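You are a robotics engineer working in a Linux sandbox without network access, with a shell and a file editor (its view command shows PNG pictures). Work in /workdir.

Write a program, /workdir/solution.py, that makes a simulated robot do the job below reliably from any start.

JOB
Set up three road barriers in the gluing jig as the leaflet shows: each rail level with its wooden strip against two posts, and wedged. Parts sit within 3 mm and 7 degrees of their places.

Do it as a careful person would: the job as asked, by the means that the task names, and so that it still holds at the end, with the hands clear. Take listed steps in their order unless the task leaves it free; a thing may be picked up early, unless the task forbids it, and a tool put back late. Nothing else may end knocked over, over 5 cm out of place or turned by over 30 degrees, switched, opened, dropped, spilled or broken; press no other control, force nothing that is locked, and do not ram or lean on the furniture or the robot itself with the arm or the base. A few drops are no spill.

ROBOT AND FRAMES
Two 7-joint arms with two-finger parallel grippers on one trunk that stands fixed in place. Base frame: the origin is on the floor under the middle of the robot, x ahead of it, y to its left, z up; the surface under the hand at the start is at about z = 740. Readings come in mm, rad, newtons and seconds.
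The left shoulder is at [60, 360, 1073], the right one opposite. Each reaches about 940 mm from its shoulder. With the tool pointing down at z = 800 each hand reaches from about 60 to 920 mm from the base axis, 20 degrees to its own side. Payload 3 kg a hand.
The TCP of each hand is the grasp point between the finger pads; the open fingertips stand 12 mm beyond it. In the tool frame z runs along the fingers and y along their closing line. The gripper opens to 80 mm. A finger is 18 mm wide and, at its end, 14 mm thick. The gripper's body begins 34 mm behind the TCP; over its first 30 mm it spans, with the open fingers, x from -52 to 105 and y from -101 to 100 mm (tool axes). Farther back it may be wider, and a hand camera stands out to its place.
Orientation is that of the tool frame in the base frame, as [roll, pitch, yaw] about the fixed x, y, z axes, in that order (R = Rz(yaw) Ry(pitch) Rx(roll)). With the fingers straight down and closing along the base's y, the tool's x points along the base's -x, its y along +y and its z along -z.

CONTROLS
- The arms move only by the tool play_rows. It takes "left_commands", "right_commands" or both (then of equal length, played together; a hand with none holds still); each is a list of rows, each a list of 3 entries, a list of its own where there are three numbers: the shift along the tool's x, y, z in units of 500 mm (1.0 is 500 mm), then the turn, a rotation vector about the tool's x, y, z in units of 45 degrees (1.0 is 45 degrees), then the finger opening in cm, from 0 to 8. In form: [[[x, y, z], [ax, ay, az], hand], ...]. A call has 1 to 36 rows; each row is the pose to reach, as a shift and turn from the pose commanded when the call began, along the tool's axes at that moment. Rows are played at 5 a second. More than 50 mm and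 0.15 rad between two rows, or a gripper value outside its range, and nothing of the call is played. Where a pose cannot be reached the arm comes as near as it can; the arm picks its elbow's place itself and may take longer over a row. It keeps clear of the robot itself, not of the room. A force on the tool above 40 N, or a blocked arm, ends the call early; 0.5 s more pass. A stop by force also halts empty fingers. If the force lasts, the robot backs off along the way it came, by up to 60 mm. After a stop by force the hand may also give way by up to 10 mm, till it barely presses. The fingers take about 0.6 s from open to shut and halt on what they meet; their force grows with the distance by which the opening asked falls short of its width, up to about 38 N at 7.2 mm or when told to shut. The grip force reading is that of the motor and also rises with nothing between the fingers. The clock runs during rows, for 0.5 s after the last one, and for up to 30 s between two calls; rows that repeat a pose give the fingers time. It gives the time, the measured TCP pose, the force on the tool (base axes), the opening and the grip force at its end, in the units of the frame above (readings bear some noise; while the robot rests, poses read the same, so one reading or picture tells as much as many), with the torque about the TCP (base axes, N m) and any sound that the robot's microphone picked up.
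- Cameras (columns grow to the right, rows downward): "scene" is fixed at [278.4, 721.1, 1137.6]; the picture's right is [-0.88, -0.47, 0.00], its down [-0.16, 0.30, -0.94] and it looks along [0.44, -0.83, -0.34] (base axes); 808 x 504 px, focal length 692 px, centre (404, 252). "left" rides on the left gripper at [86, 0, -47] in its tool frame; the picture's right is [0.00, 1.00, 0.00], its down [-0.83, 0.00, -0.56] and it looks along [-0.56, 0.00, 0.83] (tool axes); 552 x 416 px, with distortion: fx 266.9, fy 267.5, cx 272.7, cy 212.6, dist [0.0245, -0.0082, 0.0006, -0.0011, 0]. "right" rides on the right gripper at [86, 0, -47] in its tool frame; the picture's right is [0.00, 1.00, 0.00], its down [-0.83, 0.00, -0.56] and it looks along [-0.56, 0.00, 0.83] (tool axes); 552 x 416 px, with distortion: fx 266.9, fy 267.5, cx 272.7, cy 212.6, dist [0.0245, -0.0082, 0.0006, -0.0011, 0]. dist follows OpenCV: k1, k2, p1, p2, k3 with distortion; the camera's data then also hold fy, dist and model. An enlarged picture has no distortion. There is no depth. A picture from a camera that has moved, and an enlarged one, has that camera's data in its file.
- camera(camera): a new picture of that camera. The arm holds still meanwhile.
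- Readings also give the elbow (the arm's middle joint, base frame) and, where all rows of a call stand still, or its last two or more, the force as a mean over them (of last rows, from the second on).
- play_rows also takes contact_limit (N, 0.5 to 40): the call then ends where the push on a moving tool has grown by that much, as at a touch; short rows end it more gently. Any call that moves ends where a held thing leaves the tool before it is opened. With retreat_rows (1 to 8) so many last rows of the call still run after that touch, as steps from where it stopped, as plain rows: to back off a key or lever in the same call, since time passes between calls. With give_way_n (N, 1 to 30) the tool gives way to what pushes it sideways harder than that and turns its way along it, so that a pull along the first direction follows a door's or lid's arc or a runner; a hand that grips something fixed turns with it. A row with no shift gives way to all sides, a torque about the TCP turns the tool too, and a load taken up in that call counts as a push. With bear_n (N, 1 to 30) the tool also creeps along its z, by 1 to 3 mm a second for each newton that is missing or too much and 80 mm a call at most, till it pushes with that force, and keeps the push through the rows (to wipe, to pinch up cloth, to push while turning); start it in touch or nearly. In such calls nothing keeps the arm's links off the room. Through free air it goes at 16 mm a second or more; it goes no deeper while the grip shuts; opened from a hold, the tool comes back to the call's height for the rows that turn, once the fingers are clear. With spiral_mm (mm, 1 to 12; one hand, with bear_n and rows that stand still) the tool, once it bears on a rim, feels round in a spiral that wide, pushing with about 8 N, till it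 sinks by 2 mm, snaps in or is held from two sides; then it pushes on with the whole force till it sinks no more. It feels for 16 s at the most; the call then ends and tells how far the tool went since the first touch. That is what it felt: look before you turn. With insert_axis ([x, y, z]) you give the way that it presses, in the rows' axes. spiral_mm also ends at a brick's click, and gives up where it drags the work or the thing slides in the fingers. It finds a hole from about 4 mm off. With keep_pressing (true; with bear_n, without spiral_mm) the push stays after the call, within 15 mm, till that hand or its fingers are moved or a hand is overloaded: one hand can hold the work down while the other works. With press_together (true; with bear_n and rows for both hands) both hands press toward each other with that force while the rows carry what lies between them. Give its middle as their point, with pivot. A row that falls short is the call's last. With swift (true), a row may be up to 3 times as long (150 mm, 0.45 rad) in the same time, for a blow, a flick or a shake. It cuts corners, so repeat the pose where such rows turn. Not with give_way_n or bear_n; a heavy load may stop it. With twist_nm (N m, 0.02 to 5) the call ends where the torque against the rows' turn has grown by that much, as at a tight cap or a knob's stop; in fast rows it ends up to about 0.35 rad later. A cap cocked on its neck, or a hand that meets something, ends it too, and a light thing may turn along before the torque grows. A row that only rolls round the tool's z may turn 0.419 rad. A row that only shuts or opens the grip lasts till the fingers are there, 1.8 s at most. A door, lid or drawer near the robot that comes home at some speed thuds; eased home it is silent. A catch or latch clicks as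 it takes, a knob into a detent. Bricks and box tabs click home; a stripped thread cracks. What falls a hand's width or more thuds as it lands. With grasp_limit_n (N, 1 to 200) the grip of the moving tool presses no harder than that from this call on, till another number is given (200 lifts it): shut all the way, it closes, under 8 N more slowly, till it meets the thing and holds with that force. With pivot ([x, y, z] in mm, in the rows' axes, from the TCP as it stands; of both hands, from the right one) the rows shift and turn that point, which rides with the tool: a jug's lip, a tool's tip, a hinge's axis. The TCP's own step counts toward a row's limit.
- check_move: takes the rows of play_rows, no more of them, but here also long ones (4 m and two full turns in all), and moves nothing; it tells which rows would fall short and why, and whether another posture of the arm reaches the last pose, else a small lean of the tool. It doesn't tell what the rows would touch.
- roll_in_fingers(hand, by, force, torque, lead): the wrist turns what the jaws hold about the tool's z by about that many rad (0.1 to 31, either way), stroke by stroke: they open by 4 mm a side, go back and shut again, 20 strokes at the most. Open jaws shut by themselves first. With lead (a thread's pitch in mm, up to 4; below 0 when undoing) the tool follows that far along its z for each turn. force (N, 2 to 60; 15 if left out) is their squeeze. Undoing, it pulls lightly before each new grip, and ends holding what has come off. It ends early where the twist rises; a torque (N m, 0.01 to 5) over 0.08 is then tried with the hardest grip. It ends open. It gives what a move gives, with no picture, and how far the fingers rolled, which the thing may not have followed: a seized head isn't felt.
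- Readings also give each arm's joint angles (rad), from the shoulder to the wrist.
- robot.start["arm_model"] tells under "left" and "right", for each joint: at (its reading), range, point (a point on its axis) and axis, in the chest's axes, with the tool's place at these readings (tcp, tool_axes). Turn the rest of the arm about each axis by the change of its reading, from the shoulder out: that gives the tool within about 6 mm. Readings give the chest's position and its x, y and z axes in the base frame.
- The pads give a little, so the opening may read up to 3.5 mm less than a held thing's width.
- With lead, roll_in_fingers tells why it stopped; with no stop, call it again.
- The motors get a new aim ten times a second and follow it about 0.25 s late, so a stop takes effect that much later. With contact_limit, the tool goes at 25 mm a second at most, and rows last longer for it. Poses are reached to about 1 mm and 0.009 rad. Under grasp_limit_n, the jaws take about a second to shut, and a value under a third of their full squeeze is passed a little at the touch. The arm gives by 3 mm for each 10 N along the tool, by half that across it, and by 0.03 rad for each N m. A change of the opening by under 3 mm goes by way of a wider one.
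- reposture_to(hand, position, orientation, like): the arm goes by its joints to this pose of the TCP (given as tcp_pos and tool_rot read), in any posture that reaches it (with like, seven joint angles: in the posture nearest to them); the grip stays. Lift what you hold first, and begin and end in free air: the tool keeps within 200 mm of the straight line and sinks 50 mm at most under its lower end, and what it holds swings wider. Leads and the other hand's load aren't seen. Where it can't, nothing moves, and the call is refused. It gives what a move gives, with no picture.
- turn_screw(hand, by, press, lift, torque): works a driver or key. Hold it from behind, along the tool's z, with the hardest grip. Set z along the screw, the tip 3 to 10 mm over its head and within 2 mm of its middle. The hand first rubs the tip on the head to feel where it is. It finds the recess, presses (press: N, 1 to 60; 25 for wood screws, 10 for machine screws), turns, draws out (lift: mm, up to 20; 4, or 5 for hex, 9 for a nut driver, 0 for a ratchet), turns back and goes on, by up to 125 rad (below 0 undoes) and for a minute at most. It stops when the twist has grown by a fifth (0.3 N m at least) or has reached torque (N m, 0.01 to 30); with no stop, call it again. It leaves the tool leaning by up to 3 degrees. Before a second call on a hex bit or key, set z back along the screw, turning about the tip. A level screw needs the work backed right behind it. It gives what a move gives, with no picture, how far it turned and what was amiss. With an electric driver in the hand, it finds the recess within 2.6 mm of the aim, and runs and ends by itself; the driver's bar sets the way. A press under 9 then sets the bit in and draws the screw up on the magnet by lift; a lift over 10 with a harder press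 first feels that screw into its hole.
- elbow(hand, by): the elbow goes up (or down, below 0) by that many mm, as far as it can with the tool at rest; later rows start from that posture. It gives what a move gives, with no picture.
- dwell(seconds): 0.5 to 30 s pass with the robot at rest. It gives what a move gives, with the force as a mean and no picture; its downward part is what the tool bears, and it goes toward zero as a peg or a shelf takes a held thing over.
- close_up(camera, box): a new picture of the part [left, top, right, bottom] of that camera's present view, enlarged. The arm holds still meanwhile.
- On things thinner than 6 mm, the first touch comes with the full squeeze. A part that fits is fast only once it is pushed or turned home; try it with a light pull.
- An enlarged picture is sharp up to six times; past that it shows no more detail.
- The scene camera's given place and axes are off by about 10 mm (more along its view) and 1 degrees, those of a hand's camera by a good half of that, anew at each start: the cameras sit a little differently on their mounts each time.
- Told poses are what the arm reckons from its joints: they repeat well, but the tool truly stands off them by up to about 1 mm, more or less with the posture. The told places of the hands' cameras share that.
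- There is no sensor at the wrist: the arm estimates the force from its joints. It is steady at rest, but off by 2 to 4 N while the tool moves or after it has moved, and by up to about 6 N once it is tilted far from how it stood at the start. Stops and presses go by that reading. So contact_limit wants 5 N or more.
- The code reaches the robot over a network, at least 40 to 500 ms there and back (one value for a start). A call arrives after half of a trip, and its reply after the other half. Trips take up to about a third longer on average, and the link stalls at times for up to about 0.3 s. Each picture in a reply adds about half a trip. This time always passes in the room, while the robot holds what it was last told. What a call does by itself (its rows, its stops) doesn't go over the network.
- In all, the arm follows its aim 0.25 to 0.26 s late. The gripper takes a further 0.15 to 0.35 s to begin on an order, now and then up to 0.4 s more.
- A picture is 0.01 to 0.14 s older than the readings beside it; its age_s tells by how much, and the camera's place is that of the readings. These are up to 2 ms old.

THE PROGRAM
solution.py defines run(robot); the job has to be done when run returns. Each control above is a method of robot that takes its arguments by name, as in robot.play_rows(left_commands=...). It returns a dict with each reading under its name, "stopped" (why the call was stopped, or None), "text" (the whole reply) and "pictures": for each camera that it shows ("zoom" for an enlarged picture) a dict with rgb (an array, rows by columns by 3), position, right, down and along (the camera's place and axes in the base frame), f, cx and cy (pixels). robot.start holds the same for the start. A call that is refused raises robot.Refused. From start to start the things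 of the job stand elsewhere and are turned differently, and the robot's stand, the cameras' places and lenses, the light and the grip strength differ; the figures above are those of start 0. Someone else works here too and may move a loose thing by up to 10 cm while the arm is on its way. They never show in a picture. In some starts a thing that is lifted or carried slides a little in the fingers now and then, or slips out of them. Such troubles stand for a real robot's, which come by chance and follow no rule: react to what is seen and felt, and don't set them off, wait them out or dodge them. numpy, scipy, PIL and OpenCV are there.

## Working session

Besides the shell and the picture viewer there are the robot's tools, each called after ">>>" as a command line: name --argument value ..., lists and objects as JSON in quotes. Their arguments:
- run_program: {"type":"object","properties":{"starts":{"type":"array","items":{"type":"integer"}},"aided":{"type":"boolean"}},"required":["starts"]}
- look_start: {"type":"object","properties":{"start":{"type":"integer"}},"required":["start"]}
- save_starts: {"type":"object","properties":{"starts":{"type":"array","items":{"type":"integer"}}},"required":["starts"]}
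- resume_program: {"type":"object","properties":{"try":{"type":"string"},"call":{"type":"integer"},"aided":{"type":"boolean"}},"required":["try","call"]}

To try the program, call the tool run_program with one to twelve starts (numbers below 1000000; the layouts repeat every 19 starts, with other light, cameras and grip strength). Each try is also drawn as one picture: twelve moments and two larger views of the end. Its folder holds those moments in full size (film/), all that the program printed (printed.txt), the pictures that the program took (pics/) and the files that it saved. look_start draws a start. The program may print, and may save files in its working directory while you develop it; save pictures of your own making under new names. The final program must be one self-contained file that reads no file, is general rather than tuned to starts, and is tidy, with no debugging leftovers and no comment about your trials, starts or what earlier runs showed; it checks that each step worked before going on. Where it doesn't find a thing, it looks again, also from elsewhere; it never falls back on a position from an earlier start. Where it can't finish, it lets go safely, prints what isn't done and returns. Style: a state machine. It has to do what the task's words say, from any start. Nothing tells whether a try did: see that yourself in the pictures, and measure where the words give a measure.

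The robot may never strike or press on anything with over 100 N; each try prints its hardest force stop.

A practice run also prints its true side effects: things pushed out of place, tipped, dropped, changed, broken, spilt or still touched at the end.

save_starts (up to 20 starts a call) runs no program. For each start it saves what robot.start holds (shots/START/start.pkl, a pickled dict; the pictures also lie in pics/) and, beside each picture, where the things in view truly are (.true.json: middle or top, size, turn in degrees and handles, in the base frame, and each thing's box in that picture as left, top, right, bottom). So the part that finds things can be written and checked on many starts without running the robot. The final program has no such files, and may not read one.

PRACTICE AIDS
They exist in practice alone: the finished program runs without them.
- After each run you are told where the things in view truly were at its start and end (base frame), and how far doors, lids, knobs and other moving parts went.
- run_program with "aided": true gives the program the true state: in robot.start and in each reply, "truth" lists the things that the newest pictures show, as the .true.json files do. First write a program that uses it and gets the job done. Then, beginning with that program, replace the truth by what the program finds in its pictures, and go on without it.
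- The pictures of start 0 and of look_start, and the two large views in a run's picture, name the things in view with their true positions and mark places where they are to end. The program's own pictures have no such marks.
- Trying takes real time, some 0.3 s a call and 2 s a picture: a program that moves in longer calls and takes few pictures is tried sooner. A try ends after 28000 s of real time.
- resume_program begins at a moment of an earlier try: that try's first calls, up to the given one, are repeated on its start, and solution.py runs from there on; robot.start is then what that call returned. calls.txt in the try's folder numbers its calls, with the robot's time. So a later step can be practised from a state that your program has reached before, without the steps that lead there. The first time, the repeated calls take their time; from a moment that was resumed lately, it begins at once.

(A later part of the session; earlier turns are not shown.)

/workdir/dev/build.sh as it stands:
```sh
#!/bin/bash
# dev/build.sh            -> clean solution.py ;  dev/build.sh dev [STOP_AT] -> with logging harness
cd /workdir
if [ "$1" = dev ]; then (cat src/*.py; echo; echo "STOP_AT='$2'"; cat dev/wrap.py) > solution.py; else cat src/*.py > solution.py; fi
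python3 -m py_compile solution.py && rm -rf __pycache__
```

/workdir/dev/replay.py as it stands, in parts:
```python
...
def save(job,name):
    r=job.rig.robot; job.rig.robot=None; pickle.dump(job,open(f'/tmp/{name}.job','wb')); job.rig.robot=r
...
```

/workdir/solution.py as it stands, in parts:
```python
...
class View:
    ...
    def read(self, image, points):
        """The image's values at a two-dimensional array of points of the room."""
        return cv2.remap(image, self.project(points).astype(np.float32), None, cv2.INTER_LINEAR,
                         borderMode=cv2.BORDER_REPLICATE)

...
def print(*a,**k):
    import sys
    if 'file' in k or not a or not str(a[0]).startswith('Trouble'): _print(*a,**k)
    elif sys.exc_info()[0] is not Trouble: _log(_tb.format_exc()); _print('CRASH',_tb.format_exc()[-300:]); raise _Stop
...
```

```bash
cd /workdir; cat src/g_plan.py; awk 'length>120' src/*.py; python3 -m pyflakes --version
```

```text
# ---------------------------------------------------------------- grips and plans

PAD_MIDDLE, FINGERTIP = 3.5, 12.2
HOVER = 65.0
# Nothing is slid nearer to the robot than this.
NEAR_EDGE = 340.0
# High enough to clear the bench even when the part has sagged in the fingers.
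CARRY_HEIGHTS = {"post": 92.0, "rail": 150.0, "wedge": 98.0, "jig": 0.0}
# Out of the other hand's way, with the camera toward the jig.
PARKS = {"left": camera_station((310, 590, 1090), -55, 44), "right": camera_station((345, -460, 1070), 50, 44)}
BERTHS = {hand: Thing("berth", PARKS[hand], BERTH) for hand in HANDS}
# Here the upper arm stands upright, so that it can turn back without the elbow swinging out.
UNTWIST_AT = {hand: tool_pose((590, 300 * SIDE[hand], 1060), -30 * SIDE[hand]) for hand in HANDS}

# A leaning post rights itself; a wedge stands surest when let go toward its slanted face.
WAYS_TO_REST = {"post": [[UPRIGHT], leaning([15], range(0, 360, 90)), leaning([30], range(0, 360, 90)), LYING["post"]],
                "rail": [LYING["rail"], [UPRIGHT]],
                "wedge": [[about(EY, -0.7)], LYING["wedge"]]}

# frame: the tool in the part's frame; take: the same before the pads have squared the part up;
# firm: good enough to set the part into the jig.
Grip = namedtuple("Grip", "frame take width cost firm")
# goal: the part's next pose; place: its place in the jig, or None on the table; taker: the other hand's grip;
# sliding: the part is not lifted but slid under the fingertips.
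Plan = namedtuple("Plan", "cost part hand grip opening goal place taker sliding", defaults=(None, False))


def grips(closing, approach, pad, tilts, width, cost, firm):
    """Grips with the pads' middle at a point of the part, tilted about the closing line."""
    found = []
    for angle, y in itertools.product(tilts, (closing, -closing)):
        z = about(closing, angle) @ approach
        frame = pose(np.array([cross(y, z), y, z]).T, np.array(pad) - PAD_MIDDLE * z)
        found.append(Grip(frame, frame, width, cost, firm))
    return found


def post_grips():
    tilts = [0] + [side * angle for angle in (10, 20, 30, 38, 47, 60, 75, 90, 105) for side in (-1, 1)]
    found = [grips(EX, -EZ, (0, 0, z), tilts, 22.5, cost, True) for z, cost in ((26, 1), (30, 0), (35, 4), (39, 12))]
    found += [grips(EY, -EZ, (x, 0, z), tilts, 11.3, 15, False) for x in (-10, 10) for z in (24, 32)]
    found += [grips(axis, -EZ, side * 6 * cross(axis, EZ) + 3 * EZ, range(-180, 180, 15), 39.0, 20, False)
              for axis in (EX, EY) for side in (-1, 1)]
    found += [grips(EZ, approach, 18.6 * EZ - 4 * approach, (-20, 0, 20), 37.2, 25, False)
              for approach in (EX, EY, -EX, -EY)]
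    return sum(found, [])


def wedge_grips():
    across = about(EY, -3) @ EX
    found = [grips(EY, -EZ, (-7, 0, z), range(-30, 31, 10), 24.0, cost, True)
             for z, cost in ((45, 0), (49, 1), (53, 8))]
    for z, cost in ((46, 2), (36, 2), (24, 6), (10, 10)):
        middle = np.array([-4.2 - z / 19, 0, z])
        found += [grips(EY, -EZ, middle + x * EX, range(-180, 180, 10), 24.0, cost + 0.7 * abs(x), False)
                  for x in (0, -5.5, 5.5)]
        found += [grips(across, cross(EY, across), middle + y * EY, range(-180, 180, 15), 9.0 + z / 9.5,
                        cost + 12 + abs(y) / 2, False) for y in (0, -11, 11)]
    for side in (-1, 1):
        found.append(grips(EY, -side * across, (10.8 * side - 6.5, 0, 44), (-10, 0, 10), 24.0, 25, False))
        found += [grips(EZ, -side * axis, side * off * axis + (-4.5, 0, 26), (-15, 0, 15), 52.0, 25, False)
                  for axis, off in ((EX, 6), (EX, 9), (EY, 8))]
    return sum(found, [])


def rail_grips():
    """Across the thickness to set it in; by the fingertips across the width to lift it where it lies flat."""
    found = [grips(EX, -up * EZ, (0, side * y, up * z), range(-30, 31, 10), 6.6, cost, True)
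             for y in (0, 22, 34, 45) for side in {y > 0 and -1 or 1, 1} for up in (-1, 1)
             for z, cost in ((1.5, 0), (6.5, 8))]
    for y, side, roll, (depth, cost) in itertools.product((-98, -75, -55, -38, -20, 20, 38, 55, 75, 98), (-1, 1),
                                                          range(-12, 13, 6), ((1.5, 10), (4.0, 4), (7.0, 0))):
        closing, approach = about(EY, roll) @ EZ, side * about(EY, roll) @ EX
        pad = (-1.3, y, 0) + (depth + PAD_MIDDLE - FINGERTIP) * approach
        found.append(grips(closing, approach, pad, [0], 21.0, cost + abs(roll) + abs(y) / 8, False))
    # The camera should see the rail's nearer end.
    return [grip._replace(cost=grip.cost + 12 * (grip.frame[1, 3] * grip.frame[1, 0] < 25)) for grip in sum(found, [])]


def jig_grips():
    """Across the sides of a wedge's socket."""
    return sum((grips(EY, -EZ, (x + WEDGE_X - 7.4, 0, JIG_TOP + 13), range(-20, 21, 10), 33.8, abs(x - 25) / 5, True)
                for x in ROWS), [])


GRIPS = {"post": post_grips(), "rail": rail_grips(), "wedge": wedge_grips(), "jig": jig_grips()}


def backed(tool, distance=HOVER):
    return tool @ shift(z=-distance)


def meeting_pose(hand, lean, height):
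    """Where a hand holds a rail out for the other one."""
    return tool_pose((470, 35 * SIDE[hand], height), -90 * SIDE[hand], (0, lean, 0))


class Space:
    """Everything that one hand must keep clear of, as points."""

    def __init__(self, bench, chain, extra, without=()):
        points = np.vstack([thing.skin for thing in bench.things(*without) + extra])
        slack = np.r_[np.zeros(len(points)), np.full(len(bench.cloth), bench.cloth_give)]
        points = np.vstack([points, bench.cloth])
        order = np.argsort(points[:, 2])
        self.points, self.slack = points[order], slack[order]
        self.heights, self.table, self.wall, self.chain = self.points[:, 2].copy(), bench.table, bench.wall, chain
        self.tree = cKDTree(np.vstack([self.points[::7], [(0, 0, 0)]]))

    def gap(self, thing):
        """The room around a thing, up to 20 mm."""
        corners = carry(thing.frame, thing.shape.corners)
        low, high = corners.min(0) - 20, corners.max(0) + 20
        first = np.searchsorted(self.heights, low[2])
        x, y = self.points[first:, :2].T
        near = first + np.flatnonzero((x > low[0]) & (x < high[0]) & (y > low[1]) & (y < high[1]))
        gap = min(20.0, corners[:, 2].min() - self.table, low[1] - self.wall)
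        return min(gap, (thing.gaps(self.points[near]) + self.slack[near]).min()) if len(near) else gap

    def finger_gap(self, tool, opening):
        return min(self.gap(Thing("finger", tool @ pose(about(EZ, turn)) @ shift(y=opening / 2), FINGER))
                   for turn in (0, 180))

    def body_gap(self, tool):
        return self.gap(Thing("gripper", tool, GRIPPER))

    def strain(self, tools):
        """For each tool pose, how awkward it is for the arm; infinite where it is out of reach."""
        tools = np.asarray(tools).reshape(-1, 4, 4)
        strain, down = np.full(len(tools), np.inf), tools[:, 2, 2] < -0.35
        if down.any():
            joints, reached = self.chain.solve(tools[down])
            forearm = self.chain.forearm(joints)
            reached &= forearm[..., 1].min(1) > self.wall + ELBOW_RADIUS + 10
            reached &= np.minimum(self.tree.query(forearm, distance_upper_bound=80)[0],
                                  forearm[..., 2] - self.table).min(1) > 70
            strain[down] = np.where(reached, 30 * np.maximum(0.95 - joints[:, 3], 0) + 0.6 * joints[:, 6] ** 2
                                    + 6 * np.arccos(np.clip(-tools[down, 2, 2], -1, 1)), np.inf)
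        return strain

    def crowding(self, tool, width, spares):
        """How tight it is around the gripper at a pose (infinite if it won't go), and the best opening."""
        body = self.body_gap(tool)
        options = [(np.inf, width)]
        for spare in spares if body > 1.5 else ():
            gap = self.finger_gap(tool, width + 2 * spare)
            if gap > 0.25:
                options.append((1.5 * max(10 - body, 0) + 4 * max(3 - gap, 0) + max(5 - spare, 0), width + 2 * spare))
                if gap > 3:
                    break
        return min(options)

    def open_above(self, tool, lift):
        """Whether the open gripper can come to a pose along its fingers, and rise from it."""
        for way, length in ((-tool[:3, 2], HOVER), (EZ, lift)):
            gone, spare = 0.0, 0.0
            while gone < length:
                gone = min(gone + spare + 3, length)
                spare = self.body_gap(shift(*gone * way) @ tool) - min(1.5 + gone / 8, 5)
                if spare < 0:
                    return False
        return self.finger_gap(backed(tool), OPEN) > 3

    def route(self, start, goal, opening, load=None):
        """A list of poses from start to goal that is in reach and clear; load is a thing in the tool's frame."""
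        def room(tool):
            gap = min(self.body_gap(tool), self.finger_gap(tool, opening))
            return min(gap, self.gap(load.at(tool @ load.frame))) if load else gap

        wanted, best = min(11.0, room(start) - 1, max(room(goal) - 1, 1.0)), (min(1.0, room(start) - 1), None)
        for rise, inward in ((None, 0), (0, 0), (60, 0), (60, 1), (150, 0), (150, 1), (-100, 1)):
            stops = [start, goal]
            if rise is not None:
                height = np.clip(max(start[2, 3], goal[2, 3]) + rise, self.table + 100, self.table + 340)
                stops[1:1] = [shift(inward * (520 - end[0, 3]), 0, height - end[2, 3]) @ end for end in stops]
            path = [tool for leg in zip(stops, stops[1:]) for tool in self.chain.between(*leg, 28.0)]
            if np.isfinite(self.strain(path[min(2, len(path) - 1):])).all():
                gap = min(map(room, path))
                if gap >= wanted:
                    return path
                best = max(best, (gap, path), key=lambda pair: pair[0])
        if best[1] is None:
            raise Trouble("no clear way for the arm")
        return best[1]


class Planner:
    """Finds the ways in which one part can be taken and brought nearer to a place in the jig."""

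    def __init__(self, rig, bench, part, without=(), extra=()):
        self.bench, self.part, self.grips = bench, part, GRIPS[part.kind]
        self.firm = [grip for grip in self.grips if grip.firm]
        self.spaces = {hand: Space(bench, rig.chains[hand], [BERTHS[OTHER[hand]], *extra], [part, *without])
                       for hand in HANDS}
        self.known = {}

    def holds(self, hand, frame, choices, taking):
        """The grips with which a hand can take (or leave) the part at a pose: (cost, grip, opening), best first."""
        if not choices:
            return []
        space, tools = self.spaces[hand], frame @ np.array([grip.take if taking else grip.frame for grip in choices])
        lift = CARRY_HEIGHTS[self.part.kind]
        strains = space.strain(np.concatenate([tools, backed(tools), shift(z=lift) @ tools]))
        found = []
        for grip, tool, strain in zip(choices, tools, strains.reshape(3, -1).max(0)):
            if np.isfinite(strain):
                key = hand, taking, tool.tobytes()
                    self.known[key] = space.crowding(tool, grip.width, (7, 4, 2.2) if taking else (3.2, 1.8))
                    if np.isfinite(self.known[key][0]) and not space.open_above(tool, lift):
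                        self.known[key] = np.inf, None
                crowding, opening = self.known[key]
                failed = sum(max(1 - sum(apart(tool, tried)) / 40, 0) for tried in self.bench.failures)
                if np.isfinite(crowding) and failed < 1.7:
                    found.append((grip.cost / 2 + strain + crowding + 25 * failed, grip, opening))
        return sorted(found, key=lambda option: option[0])

    def transfers(self, hand, takes, goal, place, extra):
        """A plan for each way of taking the part with which the hand can also leave it at a goal."""
        leaves = {id(grip): cost for cost, grip, _ in self.holds(hand, goal, [take[1] for take in takes], False)}
        return [Plan(extra + cost + leaves[id(grip)], self.part, hand, grip, opening, goal, place)
                for cost, grip, opening in takes if id(grip) in leaves]

    def seatings(self, place, lean=0):
        """The poses in which the part fills a place, leaning so many degrees over its near edge."""
        seat = max(alike(self.part.kind, self.bench.goal(place)), key=lambda twin: twin[0, 0])
        return alike(self.part.kind, turned(seat, about(seat[:3, 1], -lean), carry(seat, self.part.shape.low * EX)))

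    def reaches(self, place):
        """Whether the arms have a fair choice of ways to hold the part in a place."""
        counts = (len(self.holds(hand, goal, self.firm, False)) for goal in self.seatings(place) for hand in HANDS)
        return any(total > len(self.firm) / 6 for total in itertools.accumulate(counts))

    def direct(self, place, frame=None):
        """One hand takes the part and sets it in; at the end of the arm's reach a post goes in near edge first."""
        frame, plans = self.part.frame if frame is None else frame, []
        for hand in HANDS:
            takes = self.holds(hand, frame, self.firm, True)
            for lean in (0, 4, 7, 10) if self.part.kind == "post" else (0,):
                found = [plan for goal in self.seatings(place, lean)
                         for plan in self.transfers(hand, takes, goal, place, 3 * lean)]
                if found:
                    plans += found
                    break
        return cheapest(plans)

    def moved_to(self, goal, takes):
        """The best way to bring the part to a pose on the table with one of these grips; takes are by hand."""
        return cheapest(plan for hand in takes for plan in self.transfers(hand, takes[hand], goal, None, 35))

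    def handed_over(self, place, frame=None):
        """One hand lifts a flat rail by its edges; the other takes it by its faces and sets it in."""
        if self.part.kind != "rail":
            return None
        frame, plans = self.part.frame if frame is None else frame, []
        for hand in HANDS:
            takes = self.holds(hand, frame, [grip for grip in self.grips if not grip.firm], True)
            for goal in self.seatings(place) if takes else ():
                for more, taker, _ in self.holds(OTHER[hand], goal, self.firm, False)[:12]:
                    plans += itertools.islice(
                        (Plan(30 + cost + more, self.part, hand, grip, opening, goal, place, taker)
                         for cost, grip, opening in takes if self.meeting(hand, grip.frame, taker) is not None), 1)
        return cheapest(plans)

    def meeting(self, hand, hold, taker):
        """The pose in which a hand can offer the rail for the other hand's grip, or None."""
        between = inverse(hold) @ taker.frame
        if between[0, 3] > -68 or between[0, 0] > 0 or GRIPPER.gaps(carry(between, GRIPPER.skin)).min(1).min() < 4:
            return None
        for height, lean in itertools.product((160, 115), (45, -45)):
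            tool = meeting_pose(hand, lean, self.bench.table + height)
            needs = ((hand, tool), (OTHER[hand], tool @ between), (OTHER[hand], tool @ between @ shift(60, 0, -45)))
            if all(np.isfinite(self.spaces[who].strain(frame)[0]) and self.spaces[who].body_gap(frame) > 12
                   for who, frame in needs):
                return tool
        return None

    def table_spots(self):
        """Bare spots of the table that both hands reach, the handiest first."""
        spots = self.bench.floor(grid(np.array([500.0, 20, 0]), (120, 240, 0), 30.0))
        room = self.spaces["left"].tree.query(spots)[0]
        order = np.argsort(np.linalg.norm(spots[:, :2] - (520, 20), axis=1) + 4 * np.maximum(85 - room, 0))
        return [spots[k] for k in order if spots[k, 2] == self.bench.table and room[k] > 40]

    def table_poses(self, turns, spot):
        poses = []
        for turn in turns:
            thing = self.part.at(pose(turn, spot - turn @ self.part.shape.middle))
            thing = thing.at(shift(z=self.bench.table - thing.bottom) @ thing.frame)
            if self.spaces["left"].tree.query(thing.skin[::5])[0].min() > 22:
                poses.append(thing.frame)
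        return poses

    def resting_turns(self):
        """Ways to leave the part on the table, the most useful first."""
        angles = (0, 180, 30, -30, 150, -150, 60, -60, 120, -120, 90, -90)
        return [yaws(turns, angles) for turns in WAYS_TO_REST[self.part.kind]]

    def onto_table(self, takes, rounds, useful=lambda frame: True):
        """The best way to put the part on a bare spot of the table with one of these grips."""
        for turns, spot in itertools.product(rounds, self.table_spots()[:22:7]):
            plans = [self.moved_to(goal, takes) for goal in self.table_poses(turns, spot)]
            for plan in sorted(filter(None, plans), key=lambda plan: plan.cost)[:12]:
                if useful(plan.goal):
                    return plan
        return None

    def all_takes(self, frame, cants=(0,)):
        """For each hand, the ways to take the part at a pose with the closing line so many degrees askew."""
        choices = [grip._replace(take=grip.frame @ pose(about(EX, angle)))
                   for grip in self.grips for cant in cants for angle in {-cant, cant}]
        most = 10 if tilt(frame) < 25 else 200
        return {hand: self.holds(hand, frame, choices, True)[:most] for hand in HANDS}

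    def relayed(self, place):
        """The part goes onto the table first, to be turned, stood up or taken again by the other hand."""
        def useful(frame):
            if self.part.kind == "rail" or tilt(frame) < 5:
                return self.direct(place, frame) or self.handed_over(place, frame)
            if tilt(frame) < 45:
                return tilt(frame) < tilt(self.part.frame) - 25
            return self.onto_table(self.all_takes(frame), self.resting_turns()[:-1])

        return self.onto_table(self.all_takes(self.part.frame), self.resting_turns(), useful)

    def slides(self):
        """The poses to which the part can slide without meeting anything, the roomiest and nearest first."""
        part, points = self.part, self.spaces["left"].points
        points, found = points[part.gaps(points) < 170], []
        least = min(part.gaps(points).min(initial=2), 2) - 1
        for angle in heading(part.frame[:, 1]) + np.arange(0, 360, 45):
            for distance in range(5, 145, 5):
                slid = part.at(shift(*distance * about(EZ, angle) @ EX) @ part.frame)
                room = slid.gaps(points).min(initial=28)
                if room < least or slid.box[:, 0].min() < NEAR_EDGE:
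                    break
                if distance in (15, 35, 70, 105, 140):
                    found.append((distance / 20 - room, slid.frame))
        return [frame for _, frame in sorted(found, key=lambda pair: pair[0])]

    def slid_clear(self, place):
        """A rail that lies too close to something for the fingers is first slid into the open."""
        rail = self.part
        if rail.kind != "rail" or abs(rail.frame[2, 0]) < 0.7:
            return None
        presses = []
        for turn, aside in itertools.product((-90, 90), (0, -3, 3)):
            tool = tool_pose(rail.middle + (rail.shape.high[0] + FINGERTIP) * EZ, heading(rail.frame[:, 1]) + turn)
            frame = inverse(rail.frame) @ tool @ shift(x=aside)
            presses.append(Grip(frame, frame, 36.0, abs(aside), False))
        takes = {hand: self.holds(hand, rail.frame, presses, True) for hand in HANDS}
        roll = np.degrees(np.arctan(rail.frame[2, 2] / rail.frame[2, 0]))
        for goal in self.slides():
            plan = self.moved_to(goal, takes)
            then = plan and self.handed_over(place, goal @ pose(about(EY, -roll)))
            if then:
                return plan._replace(cost=then.cost + 12, sliding=True)
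        return None

    def set_aside(self):
        """The part goes to a bare spot of the table, in whatever way it can."""
        rounds = self.resting_turns() + [yaws([self.part.frame[:3, :3]], range(0, 360, 30))]
        plans = (self.onto_table(self.all_takes(self.part.frame, [cant]), rounds) for cant in (0, 7, 14))
        return next(filter(None, plans), None)


def cheapest(plans):
    return min((plan for plan in plans if plan), key=lambda plan: plan.cost, default=None)
python3.13: No module named pyflakes
```

```bash
cd /workdir; dev/build.sh; python3 - <<'E'
import ast,re,collections
s=open('solution.py').read(); t=ast.parse(s)
words=collections.Counter(re.findall(r'[A-Za-z_]\w*',s))
for n in ast.walk(t):
    if isinstance(n,(ast.FunctionDef,ast.ClassDef)) and words[n.name]<2: print('def',n.name)
    if isinstance(n,ast.Name) and isinstance(n.ctx,ast.Store) and words[n.id]<2: print('name',n.id,n.lineno)
    if isinstance(n,ast.Attribute) and isinstance(n.ctx,ast.Store) and words[n.attr]<2: print('attr',n.attr,n.lineno)
    if isinstance(n,ast.FunctionDef):
        used={m.id for m in ast.walk(n) if isinstance(m,ast.Name) and isinstance(m.ctx,ast.Load)}
        for a in n.args.args:
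            if a.arg not in used and a.arg!='self': print('arg',n.name,a.arg)
        for m in ast.walk(n):
            if isinstance(m,ast.Name) and isinstance(m.ctx,ast.Store) and m.id not in used and m.id!='_': print('local',n.name,m.id)
E
wc solution.py; ps aux --sort=-rss | head -5 | cut -c1-200
cat > dev/mem.sh <<'E'
#!/bin/bash
while true; do echo "$(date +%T) $(free -m | awk '/Mem/{print $3,$7}') $(ps -eo rss,cmd --sort=-rss | awk 'NR>1 && $1>60000{printf "%d ", $1/1024}')"; sleep 30; done > /tmp/mem.log
E
chmod +x dev/mem.sh; nohup setsid dev/mem.sh >/dev/null 2>&1 &
sleep 1; cat /tmp/mem.log
```

```text
  2374  14286 122846 solution.py
USER       PID %CPU %MEM    VSZ   RSS TTY      STAT START   TIME COMMAND
root         1  0.5  0.3  67856 14824 ?        S<Ll Dec23   4:28 /process_api --firecracker-init --addr 0.0.0.0:2024 --max-ws-buffer-size 32768 --block-local-connections --log-vsock-port 5002 --contro
agent      749  0.0  0.1   7112  4232 ?        R    00:52   0:00 ps aux --sort=-rss
agent      444  0.0  0.0   6104  3580 ?        Ss   Dec23   0:01 bash /dev/fd/3cat: /tmp/mem.log: No such file or directory
```

>>> run_program --starts '[100,101,102,103,104,105]'

```text
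start 100: the program ran to its end; ended at 938 s after 548 calls; force stops 0; side effects: none; picture: runs/027_start100/film.png
truly, at the start (base frame, mm): gluing jig middle [690.0, 30.0, 763.0], turned -90.0 degrees; large barrier post middle [530.0, 355.0, 759.0], turned 175.0 degrees; large barrier post middle [608.0, 290.0, 767.0], turned -30.0 degrees; large barrier rail middle [555.0, -203.0, 749.0], turned -54.0 degrees; red wedge middle [538.0, 186.0, 766.0], turned -81.0 degrees; large barrier post middle [697.0, 349.0, 767.0], turned -73.0 degrees; large barrier post middle [690.0, 286.0, 767.0], turned -85.0 degrees; large barrier rail middle [653.0, -250.0, 764.0], turned -91.0 degrees; red wedge middle [663.0, 199.0, 774.0], turned 102.0 degrees; large barrier post middle [756.0, 364.0, 767.0], turned -84.0 degrees; large barrier post middle [789.0, 270.0, 767.0], turned 157.0 degrees; large barrier rail middle [698.0, -251.0, 764.0], turned -91.0 degrees; red wedge middle [735.0, 182.0, 774.0], turned 83.0 degrees; post board middle [690.0, 288.0, 755.0], turned -87.0 degrees; rail board middle [693.0, -251.0, 754.0], turned -91.0 degrees; finished sample barrier middle [771.0, -252.0, 767.0], turned -91.0 degrees
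truly, at the end (base frame, mm): gluing jig middle [690.0, 30.0, 763.0], turned -90.0 degrees; large barrier post middle [766.0, -39.0, 776.0], turned 90.0 degrees; large barrier post middle [702.0, -40.0, 776.0], turned -90.0 degrees; large barrier rail middle [623.0, 31.0, 784.0], turned -90.0 degrees; red wedge middle [741.0, 30.0, 783.0], turned -90.0 degrees; large barrier post middle [702.0, 100.0, 776.0], turned -90.0 degrees; large barrier post middle [638.0, -40.0, 776.0], turned -90.0 degrees; large barrier rail middle [751.0, 30.0, 784.0], turned -90.0 degrees; red wedge middle [612.0, 30.0, 783.0], turned -90.0 degrees; large barrier post middle [638.0, 100.0, 776.0], turned -90.0 degrees; large barrier post middle [766.0, 100.0, 776.0], turned 90.0 degrees; large barrier rail middle [687.0, 30.0, 784.0], turned -90.0 degrees; red wedge middle [677.0, 30.0, 783.0], turned -90.0 degrees; rail board middle [693.0, -251.0, 754.0], turned -91.0 degrees; green rag middle [677.0, 576.0, 761.0], its own corners [[681.0, 637.0, 742.0], [595.0, 601.0, 742.0], [751.0, 597.0, 764.0], [779.0, 589.0, 741.0]], 24% lying open
All three barriers are set up and wedged.

start 101: the program ran to its end; ended at 940 s after 555 calls; force stops 0; side effects: none; picture: runs/027_start101/film.png
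truly, at the start (base frame, mm): gluing jig middle [690.0, -70.0, 763.0], turned -90.0 degrees; large barrier post middle [465.0, 201.0, 759.0], turned 78.0 degrees; large barrier post middle [535.0, 133.0, 759.0], turned -67.0 degrees; large barrier rail middle [501.0, -343.0, 743.0], turned 37.0 degrees; red wedge middle [612.0, 73.0, 766.0], turned 6.0 degrees; large barrier post middle [697.0, 340.0, 763.0], turned 130.0 degrees; large barrier post middle [690.0, 203.0, 767.0], turned -88.0 degrees; large barrier rail middle [646.0, -356.0, 764.0], turned -100.0 degrees; red wedge middle [674.0, 82.0, 766.0], turned -2.0 degrees; large barrier post middle [769.0, 330.0, 764.0], turned 68.0 degrees; large barrier post middle [788.0, 208.0, 767.0], turned 79.0 degrees; large barrier rail middle [690.0, -364.0, 764.0], turned -100.0 degrees; red wedge middle [714.0, 109.0, 774.0], turned 36.0 degrees; post board middle [690.0, 205.0, 755.0], turned -90.0 degrees; rail board middle [685.0, -363.0, 754.0], turned -100.0 degrees; finished sample barrier middle [762.0, -377.0, 767.0], turned -100.0 degrees
truly, at the end (base frame, mm): gluing jig middle [690.0, -70.0, 763.0], turned -90.0 degrees; large barrier post middle [766.0, -140.0, 776.0], turned 90.0 degrees; large barrier post middle [702.0, -140.0, 776.0], turned -90.0 degrees; large barrier rail middle [623.0, -70.0, 784.0], turned 90.0 degrees; red wedge middle [676.0, -70.0, 783.0], turned -90.0 degrees; large barrier post middle [638.0, 0.0, 776.0], turned 90.0 degrees; large barrier post middle [702.0, 0.0, 776.0], turned -90.0 degrees; large barrier rail middle [751.0, -70.0, 784.0], turned -90.0 degrees; red wedge middle [740.0, -70.0, 783.0], turned -90.0 degrees; large barrier post middle [766.0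, 0.0, 776.0], turned -90.0 degrees; large barrier post middle [638.0, -140.0, 776.0], turned 90.0 degrees; large barrier rail middle [687.0, -70.0, 784.0], turned -90.0 degrees; red wedge middle [612.0, -70.0, 783.0], turned -90.0 degrees; rail board middle [685.0, -363.0, 754.0], turned -100.0 degrees; green rag middle [677.0, 476.0, 761.0], its own corners [[682.0, 536.0, 742.0], [595.0, 501.0, 742.0], [752.0, 497.0, 764.0], [779.0, 488.0, 741.0]], 24% lying open; finished sample barrier middle [761.0, -377.0, 767.0], turned -100.0 degrees
All three barriers are set up and wedged.

start 102: the program ran to its end; ended at 946 s after 560 calls; force stops 0; side effects: none; picture: runs/027_start102/film.png
truly, at the start (base frame, mm): gluing jig middle [640.0, -70.0, 763.0], turned -90.0 degrees; large barrier post middle [517.0, 271.0, 763.0], turned -93.0 degrees; large barrier post middle [460.0, 98.0, 759.0], turned -75.0 degrees; large barrier rail middle [462.0, -299.0, 743.0], turned 89.0 degrees; red wedge middle [590.0, 142.0, 774.0], turned -84.0 degrees; large barrier post middle [639.0, 313.0, 767.0], turned -129.0 degrees; large barrier post middle [640.0, 203.0, 767.0], turned -88.0 degrees; large barrier rail middle [600.0, -339.0, 764.0], turned -88.0 degrees; red wedge middle [670.0, 152.0, 774.0], turned 96.0 degrees; large barrier post middle [780.0, 220.0, 759.0], turned -3.0 degrees; large barrier post middle [710.0, 203.0, 767.0], turned -94.0 degrees; large barrier rail middle [645.0, -337.0, 764.0], turned -88.0 degrees; red wedge middle [743.0, 149.0, 774.0], turned -19.0 degrees; post board middle [640.0, 205.0, 755.0], turned -90.0 degrees; finished sample barrier middle [718.0, -335.0, 767.0], turned -88.0 degrees; rail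 board middle [640.0, -337.0, 754.0], turned -88.0 degrees
truly, at the end (base frame, mm): gluing jig middle [640.0, -70.0, 763.0], turned -90.0 degrees; large barrier post middle [588.0, -140.0, 776.0], turned -90.0 degrees; large barrier post middle [716.0, -140.0, 776.0], turned -90.0 degrees; large barrier rail middle [573.0, -70.0, 784.0], turned 90.0 degrees; red wedge middle [691.0, -70.0, 783.0], turned -90.0 degrees; large barrier post middle [716.0, 0.0, 776.0], turned 90.0 degrees; large barrier post middle [652.0, -140.0, 776.0], turned -90.0 degrees; large barrier rail middle [637.0, -70.0, 784.0], turned -90.0 degrees; red wedge middle [562.0, -70.0, 783.0], turned -90.0 degrees; large barrier post middle [588.0, 0.0, 776.0], turned -90.0 degrees; large barrier post middle [652.0, 0.0, 776.0], turned -90.0 degrees; large barrier rail middle [701.0, -70.0, 784.0], turned -90.0 degrees; red wedge middle [627.0, -70.0, 783.0], turned -90.0 degrees; rail board middle [640.0, -337.0, 754.0], turned -88.0 degrees; green rag middle [627.0, 476.0, 761.0], its own corners [[631.0, 537.0, 742.0], [545.0, 501.0, 742.0], [701.0, 497.0, 764.0], [729.0, 489.0, 741.0]], 24% lying open; finished sample barrier middle [718.0, -334.0, 767.0], turned -88.0 degrees
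All three barriers are set up and wedged.

start 103: the program ran to its end; ended at 883 s after 521 calls; force stops 0; side effects: none; picture: runs/027_start103/film.png
truly, at the start (base frame, mm): gluing jig middle [640.0, -70.0, 763.0], turned -90.0 degrees; large barrier post middle [507.0, 348.0, 759.0], turned 82.0 degrees; large barrier post middle [570.0, 203.0, 767.0], turned -93.0 degrees; large barrier rail middle [477.0, -262.0, 743.0], turned -94.0 degrees; red wedge middle [573.0, 130.0, 774.0], turned -90.0 degrees; large barrier post middle [612.0, 382.0, 759.0], turned -137.0 degrees; large barrier post middle [645.0, 236.0, 767.0], turned 35.0 degrees; large barrier rail middle [603.0, -345.0, 764.0], turned -91.0 degrees; red wedge middle [638.0, 130.0, 774.0], turned -90.0 degrees; large barrier post middle [733.0, 375.0, 759.0], turned -34.0 degrees; large barrier post middle [775.0, 242.0, 759.0], turned -116.0 degrees; large barrier rail middle [648.0, -346.0, 764.0], turned -91.0 degrees; red wedge middle [774.0, 161.0, 766.0], turned -121.0 degrees; post board middle [640.0, 205.0, 755.0], turned -90.0 degrees; rail board middle [643.0, -346.0, 754.0], turned -91.0 degrees; green rag middle [627.0, 476.0, 761.0], its own corners [[632.0, 536.0, 742.0], [545.0, 501.0, 742.0], [702.0, 497.0, 764.0], [729.0, 488.0, 741.0]], 24% lying open
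truly, at the end (base frame, mm): gluing jig middle [640.0, -70.0, 763.0], turned -90.0 degrees; large barrier post middle [588.0, -140.0, 776.0], turned -90.0 degrees; large barrier post middle [716.0, -140.0, 776.0], turned -90.0 degrees; large barrier rail middle [573.0, -70.0, 784.0], turned -90.0 degrees; red wedge middle [563.0, -70.0, 783.0], turned -90.0 degrees; large barrier post middle [716.0, 0.0, 776.0], turned 90.0 degrees; large barrier post middle [652.0, -140.0, 776.0], turned -90.0 degrees; large barrier rail middle [637.0, -70.0, 784.0], turned -90.0 degrees; red wedge middle [626.0, -70.0, 783.0], turned -90.0 degrees; large barrier post middle [588.0, 0.0, 776.0], turned -90.0 degrees; large barrier post middle [652.0, 0.0, 776.0], turned 90.0 degrees; large barrier rail middle [701.0, -70.0, 784.0], turned -90.0 degrees; red wedge middle [690.0, -70.0, 783.0], turned -90.0 degrees; rail board middle [644.0, -346.0, 754.0], turned -91.0 degrees; green rag middle [627.0, 476.0, 761.0], its own corners [[632.0, 536.0, 742.0], [545.0, 501.0, 742.0], [702.0, 497.0, 764.0], [729.0, 488.0, 741.0]], 24% lying open; finished sample barrier middle [721.0, -347.0, 767.0], turned -91.0 degrees
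All three barriers are set up and wedged.

start 104: the program ran to its end; ended at 1037 s after 578 calls; force stops 0; side effects: none; picture: runs/027_start104/film.png
truly, at the start (base frame, mm): gluing jig middle [690.0, -120.0, 763.0], turned -90.0 degrees; large barrier post middle [591.0, 280.0, 764.0], turned -140.0 degrees; large barrier post middle [589.0, 169.0, 767.0], turned -29.0 degrees; large barrier rail middle [528.0, -493.0, 748.0], turned -137.0 degrees; red wedge middle [638.0, 34.0, 766.0], turned -164.0 degrees; large barrier post middle [689.0, 326.0, 759.0], turned -136.0 degrees; large barrier post middle [690.0, 153.0, 767.0], turned -88.0 degrees; large barrier rail middle [557.0, -345.0, 750.0], turned -25.0 degrees; red wedge middle [709.0, 50.0, 774.0], turned 136.0 degrees; large barrier post middle [785.0, 248.0, 767.0], turned 63.0 degrees; large barrier post middle [760.0, 188.0, 767.0], turned 2.0 degrees; large barrier rail middle [695.0, -425.0, 764.0], turned -87.0 degrees; red wedge middle [823.0, 71.0, 766.0], turned 102.0 degrees; post board middle [690.0, 155.0, 755.0], turned -90.0 degrees; rail board middle [690.0, -425.0, 754.0], turned -87.0 degrees; finished sample barrier middle [768.0, -421.0, 767.0], turned -87.0 degrees
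truly, at the end (base frame, mm): gluing jig middle [690.0, -120.0, 763.0], turned -90.0 degrees; large barrier post middle [702.0, -49.0, 776.0], turned 90.0 degrees; large barrier post middle [766.0, -189.0, 776.0], turned 90.0 degrees; large barrier rail middle [623.0, -120.0, 784.0], turned -90.0 degrees; red wedge middle [741.0, -119.0, 783.0], turned -90.0 degrees; large barrier post middle [638.0, -190.0, 776.0], turned 90.0 degrees; large barrier post middle [702.0, -189.0, 776.0], turned 90.0 degrees; large barrier rail middle [687.0, -120.0, 784.0], turned 90.0 degrees; red wedge middle [677.0, -120.0, 783.0], turned -90.0 degrees; large barrier post middle [638.0, -50.0, 776.0], turned -90.0 degrees; large barrier post middle [766.0, -50.0, 776.0], turned -90.0 degrees; large barrier rail middle [751.0, -120.0, 784.0], turned -90.0 degrees; red wedge middle [612.0, -120.0, 783.0], turned -90.0 degrees; rail board middle [690.0, -425.0, 754.0], turned -87.0 degrees; green rag middle [677.0, 426.0, 761.0], its own corners [[681.0, 487.0, 742.0], [595.0, 451.0, 742.0], [751.0, 447.0, 764.0], [779.0, 439.0, 741.0]], 24% lying open
All three barriers are set up and wedged.

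start 105: the program ran to its end; ended at 943 s after 533 calls; force stops 0; side effects: none; picture: runs/027_start105/film.png
truly, at the start (base frame, mm): gluing jig middle [640.0, -70.0, 763.0], turned -90.0 degrees; large barrier post middle [577.0, 371.0, 759.0], turned 22.0 degrees; large barrier post middle [542.0, 213.0, 767.0], turned 177.0 degrees; large barrier rail middle [464.0, -285.0, 743.0], turned 86.0 degrees; red wedge middle [573.0, 130.0, 774.0], turned -90.0 degrees; large barrier post middle [622.0, 299.0, 767.0], turned 112.0 degrees; large barrier post middle [640.0, 203.0, 767.0], turned -88.0 degrees; large barrier rail middle [534.0, -313.0, 751.0], turned -72.0 degrees; red wedge middle [638.0, 130.0, 774.0], turned -90.0 degrees; large barrier post middle [715.0, 395.0, 759.0], turned 140.0 degrees; large barrier post middle [740.0, 194.0, 767.0], turned 116.0 degrees; large barrier rail middle [645.0, -355.0, 764.0], turned -90.0 degrees; red wedge middle [794.0, 172.0, 766.0], turned -72.0 degrees; post board middle [640.0, 205.0, 755.0], turned -90.0 degrees; rail board middle [640.0, -355.0, 754.0], turned -90.0 degrees; finished sample barrier middle [718.0, -355.0, 767.0], turned -90.0 degrees
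truly, at the end (base frame, mm): gluing jig middle [640.0, -70.0, 763.0], turned -90.0 degrees; large barrier post middle [716.0, 0.0, 776.0], turned -90.0 degrees; large barrier post middle [716.0, -139.0, 776.0], turned -90.0 degrees; large barrier rail middle [637.0, -70.0, 784.0], turned 90.0 degrees; red wedge middle [626.0, -69.0, 783.0], turned -90.0 degrees; large barrier post middle [588.0, -140.0, 776.0], turned 90.0 degrees; large barrier post middle [588.0, 0.0, 776.0], turned -90.0 degrees; large barrier rail middle [573.0, -70.0, 784.0], turned -90.0 degrees; red wedge middle [690.0, -70.0, 783.0], turned -90.0 degrees; large barrier post middle [652.0, -140.0, 776.0], turned 90.0 degrees; large barrier post middle [652.0, 0.0, 776.0], turned 90.0 degrees; large barrier rail middle [701.0, -69.0, 784.0], turned -90.0 degrees; red wedge middle [562.0, -70.0, 783.0], turned -90.0 degrees; rail board middle [646.0, -354.0, 754.0], turned -90.0 degrees; green rag middle [627.0, 476.0, 761.0], its own corners [[631.0, 537.0, 742.0], [545.0, 501.0, 742.0], [701.0, 497.0, 764.0], [729.0, 489.0, 741.0]], 24% lying open; finished sample barrier middle [723.0, -354.0, 767.0], turned -90.0 degrees
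All three barriers are set up and wedged.
```

```bash
cd /workdir; awk 'NR%6==1' /tmp/mem.log | head -30; ls runs/027_start100 runs/027_start100/film
```

```text
runs/027_start100:
calls.txt
film
film.png
pics
printed.txt
solution.py

runs/027_start100/film:
00_0s.png
01_42s.png
02_67s.png
03_113s.png
04_157s.png
05_209s.png
06_302s.png
07_380s.png
08_538s.png
09_753s.png
10_838s.png
11_938s.pngawk: fatal: cannot open file `/tmp/mem.log' for reading: No such file or directory
```

View /workdir/runs/027_start105/film.png

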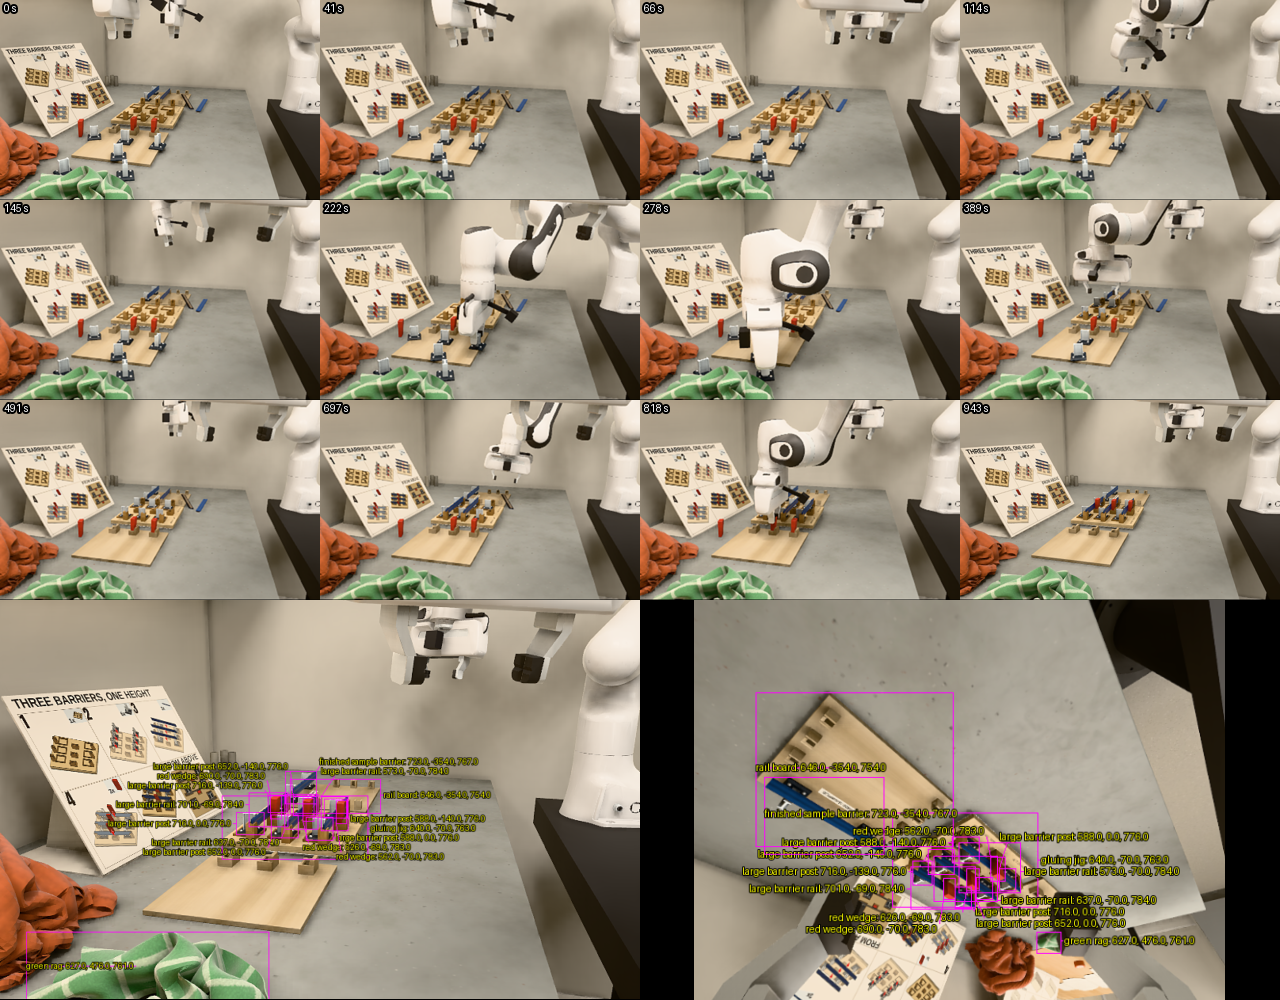

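```bash
cd /workdir; which nohup setsid free ps; ls runs/027_start100/pics | tail -6; cat > dev/ends.py <<'E'
import sys,glob
from PIL import Image,ImageDraw
runs=sys.argv[1:]
W,H=520,392
cols=3
m=Image.new('RGB',(W*cols,H*((len(runs)+cols-1)//cols)))
for k,r in enumerate(runs):
    p=sorted(glob.glob(r+'/pics/*.png'),key=lambda s:int(s.split('/')[-1].split('_')[0]))[-1]
    im=Image.open(p).convert('RGB').resize((W,H),Image.LANCZOS); ImageDraw.Draw(im).text((4,4),r,fill='yellow')
    m.paste(im,(k%cols*W,k//cols*H))
m.save('/tmp/m.png')
E
rm -f /tmp/m.png; python3 dev/ends.py runs/027_*
```

```text
/bin/nohup
/sbin/free
/sbin/ps
584_zoom.json
584_zoom.png
587_zoom.json
587_zoom.png
594_zoom.json
594_zoom.pngwhich: no setsid in (/usr/local/sbin:/usr/local/bin:/usr/sbin:/usr/bin:/sbin:/bin)
```

View /tmp/m.png

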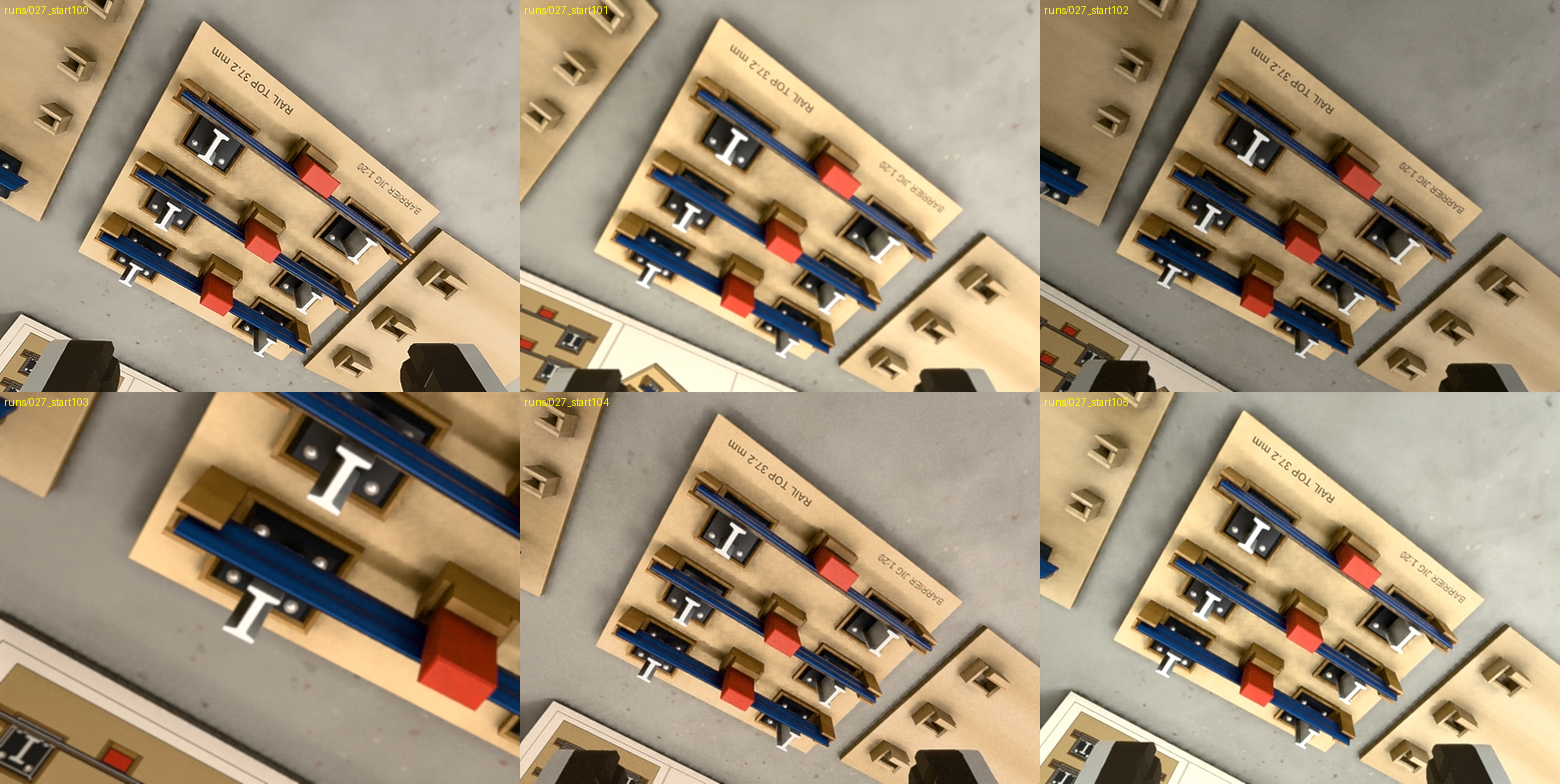

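```bash
cd /workdir; nohup dev/mem.sh >/dev/null 2>&1 &
sleep 2; cat /tmp/mem.log
```

```text
01:10:59 398 3586 
```

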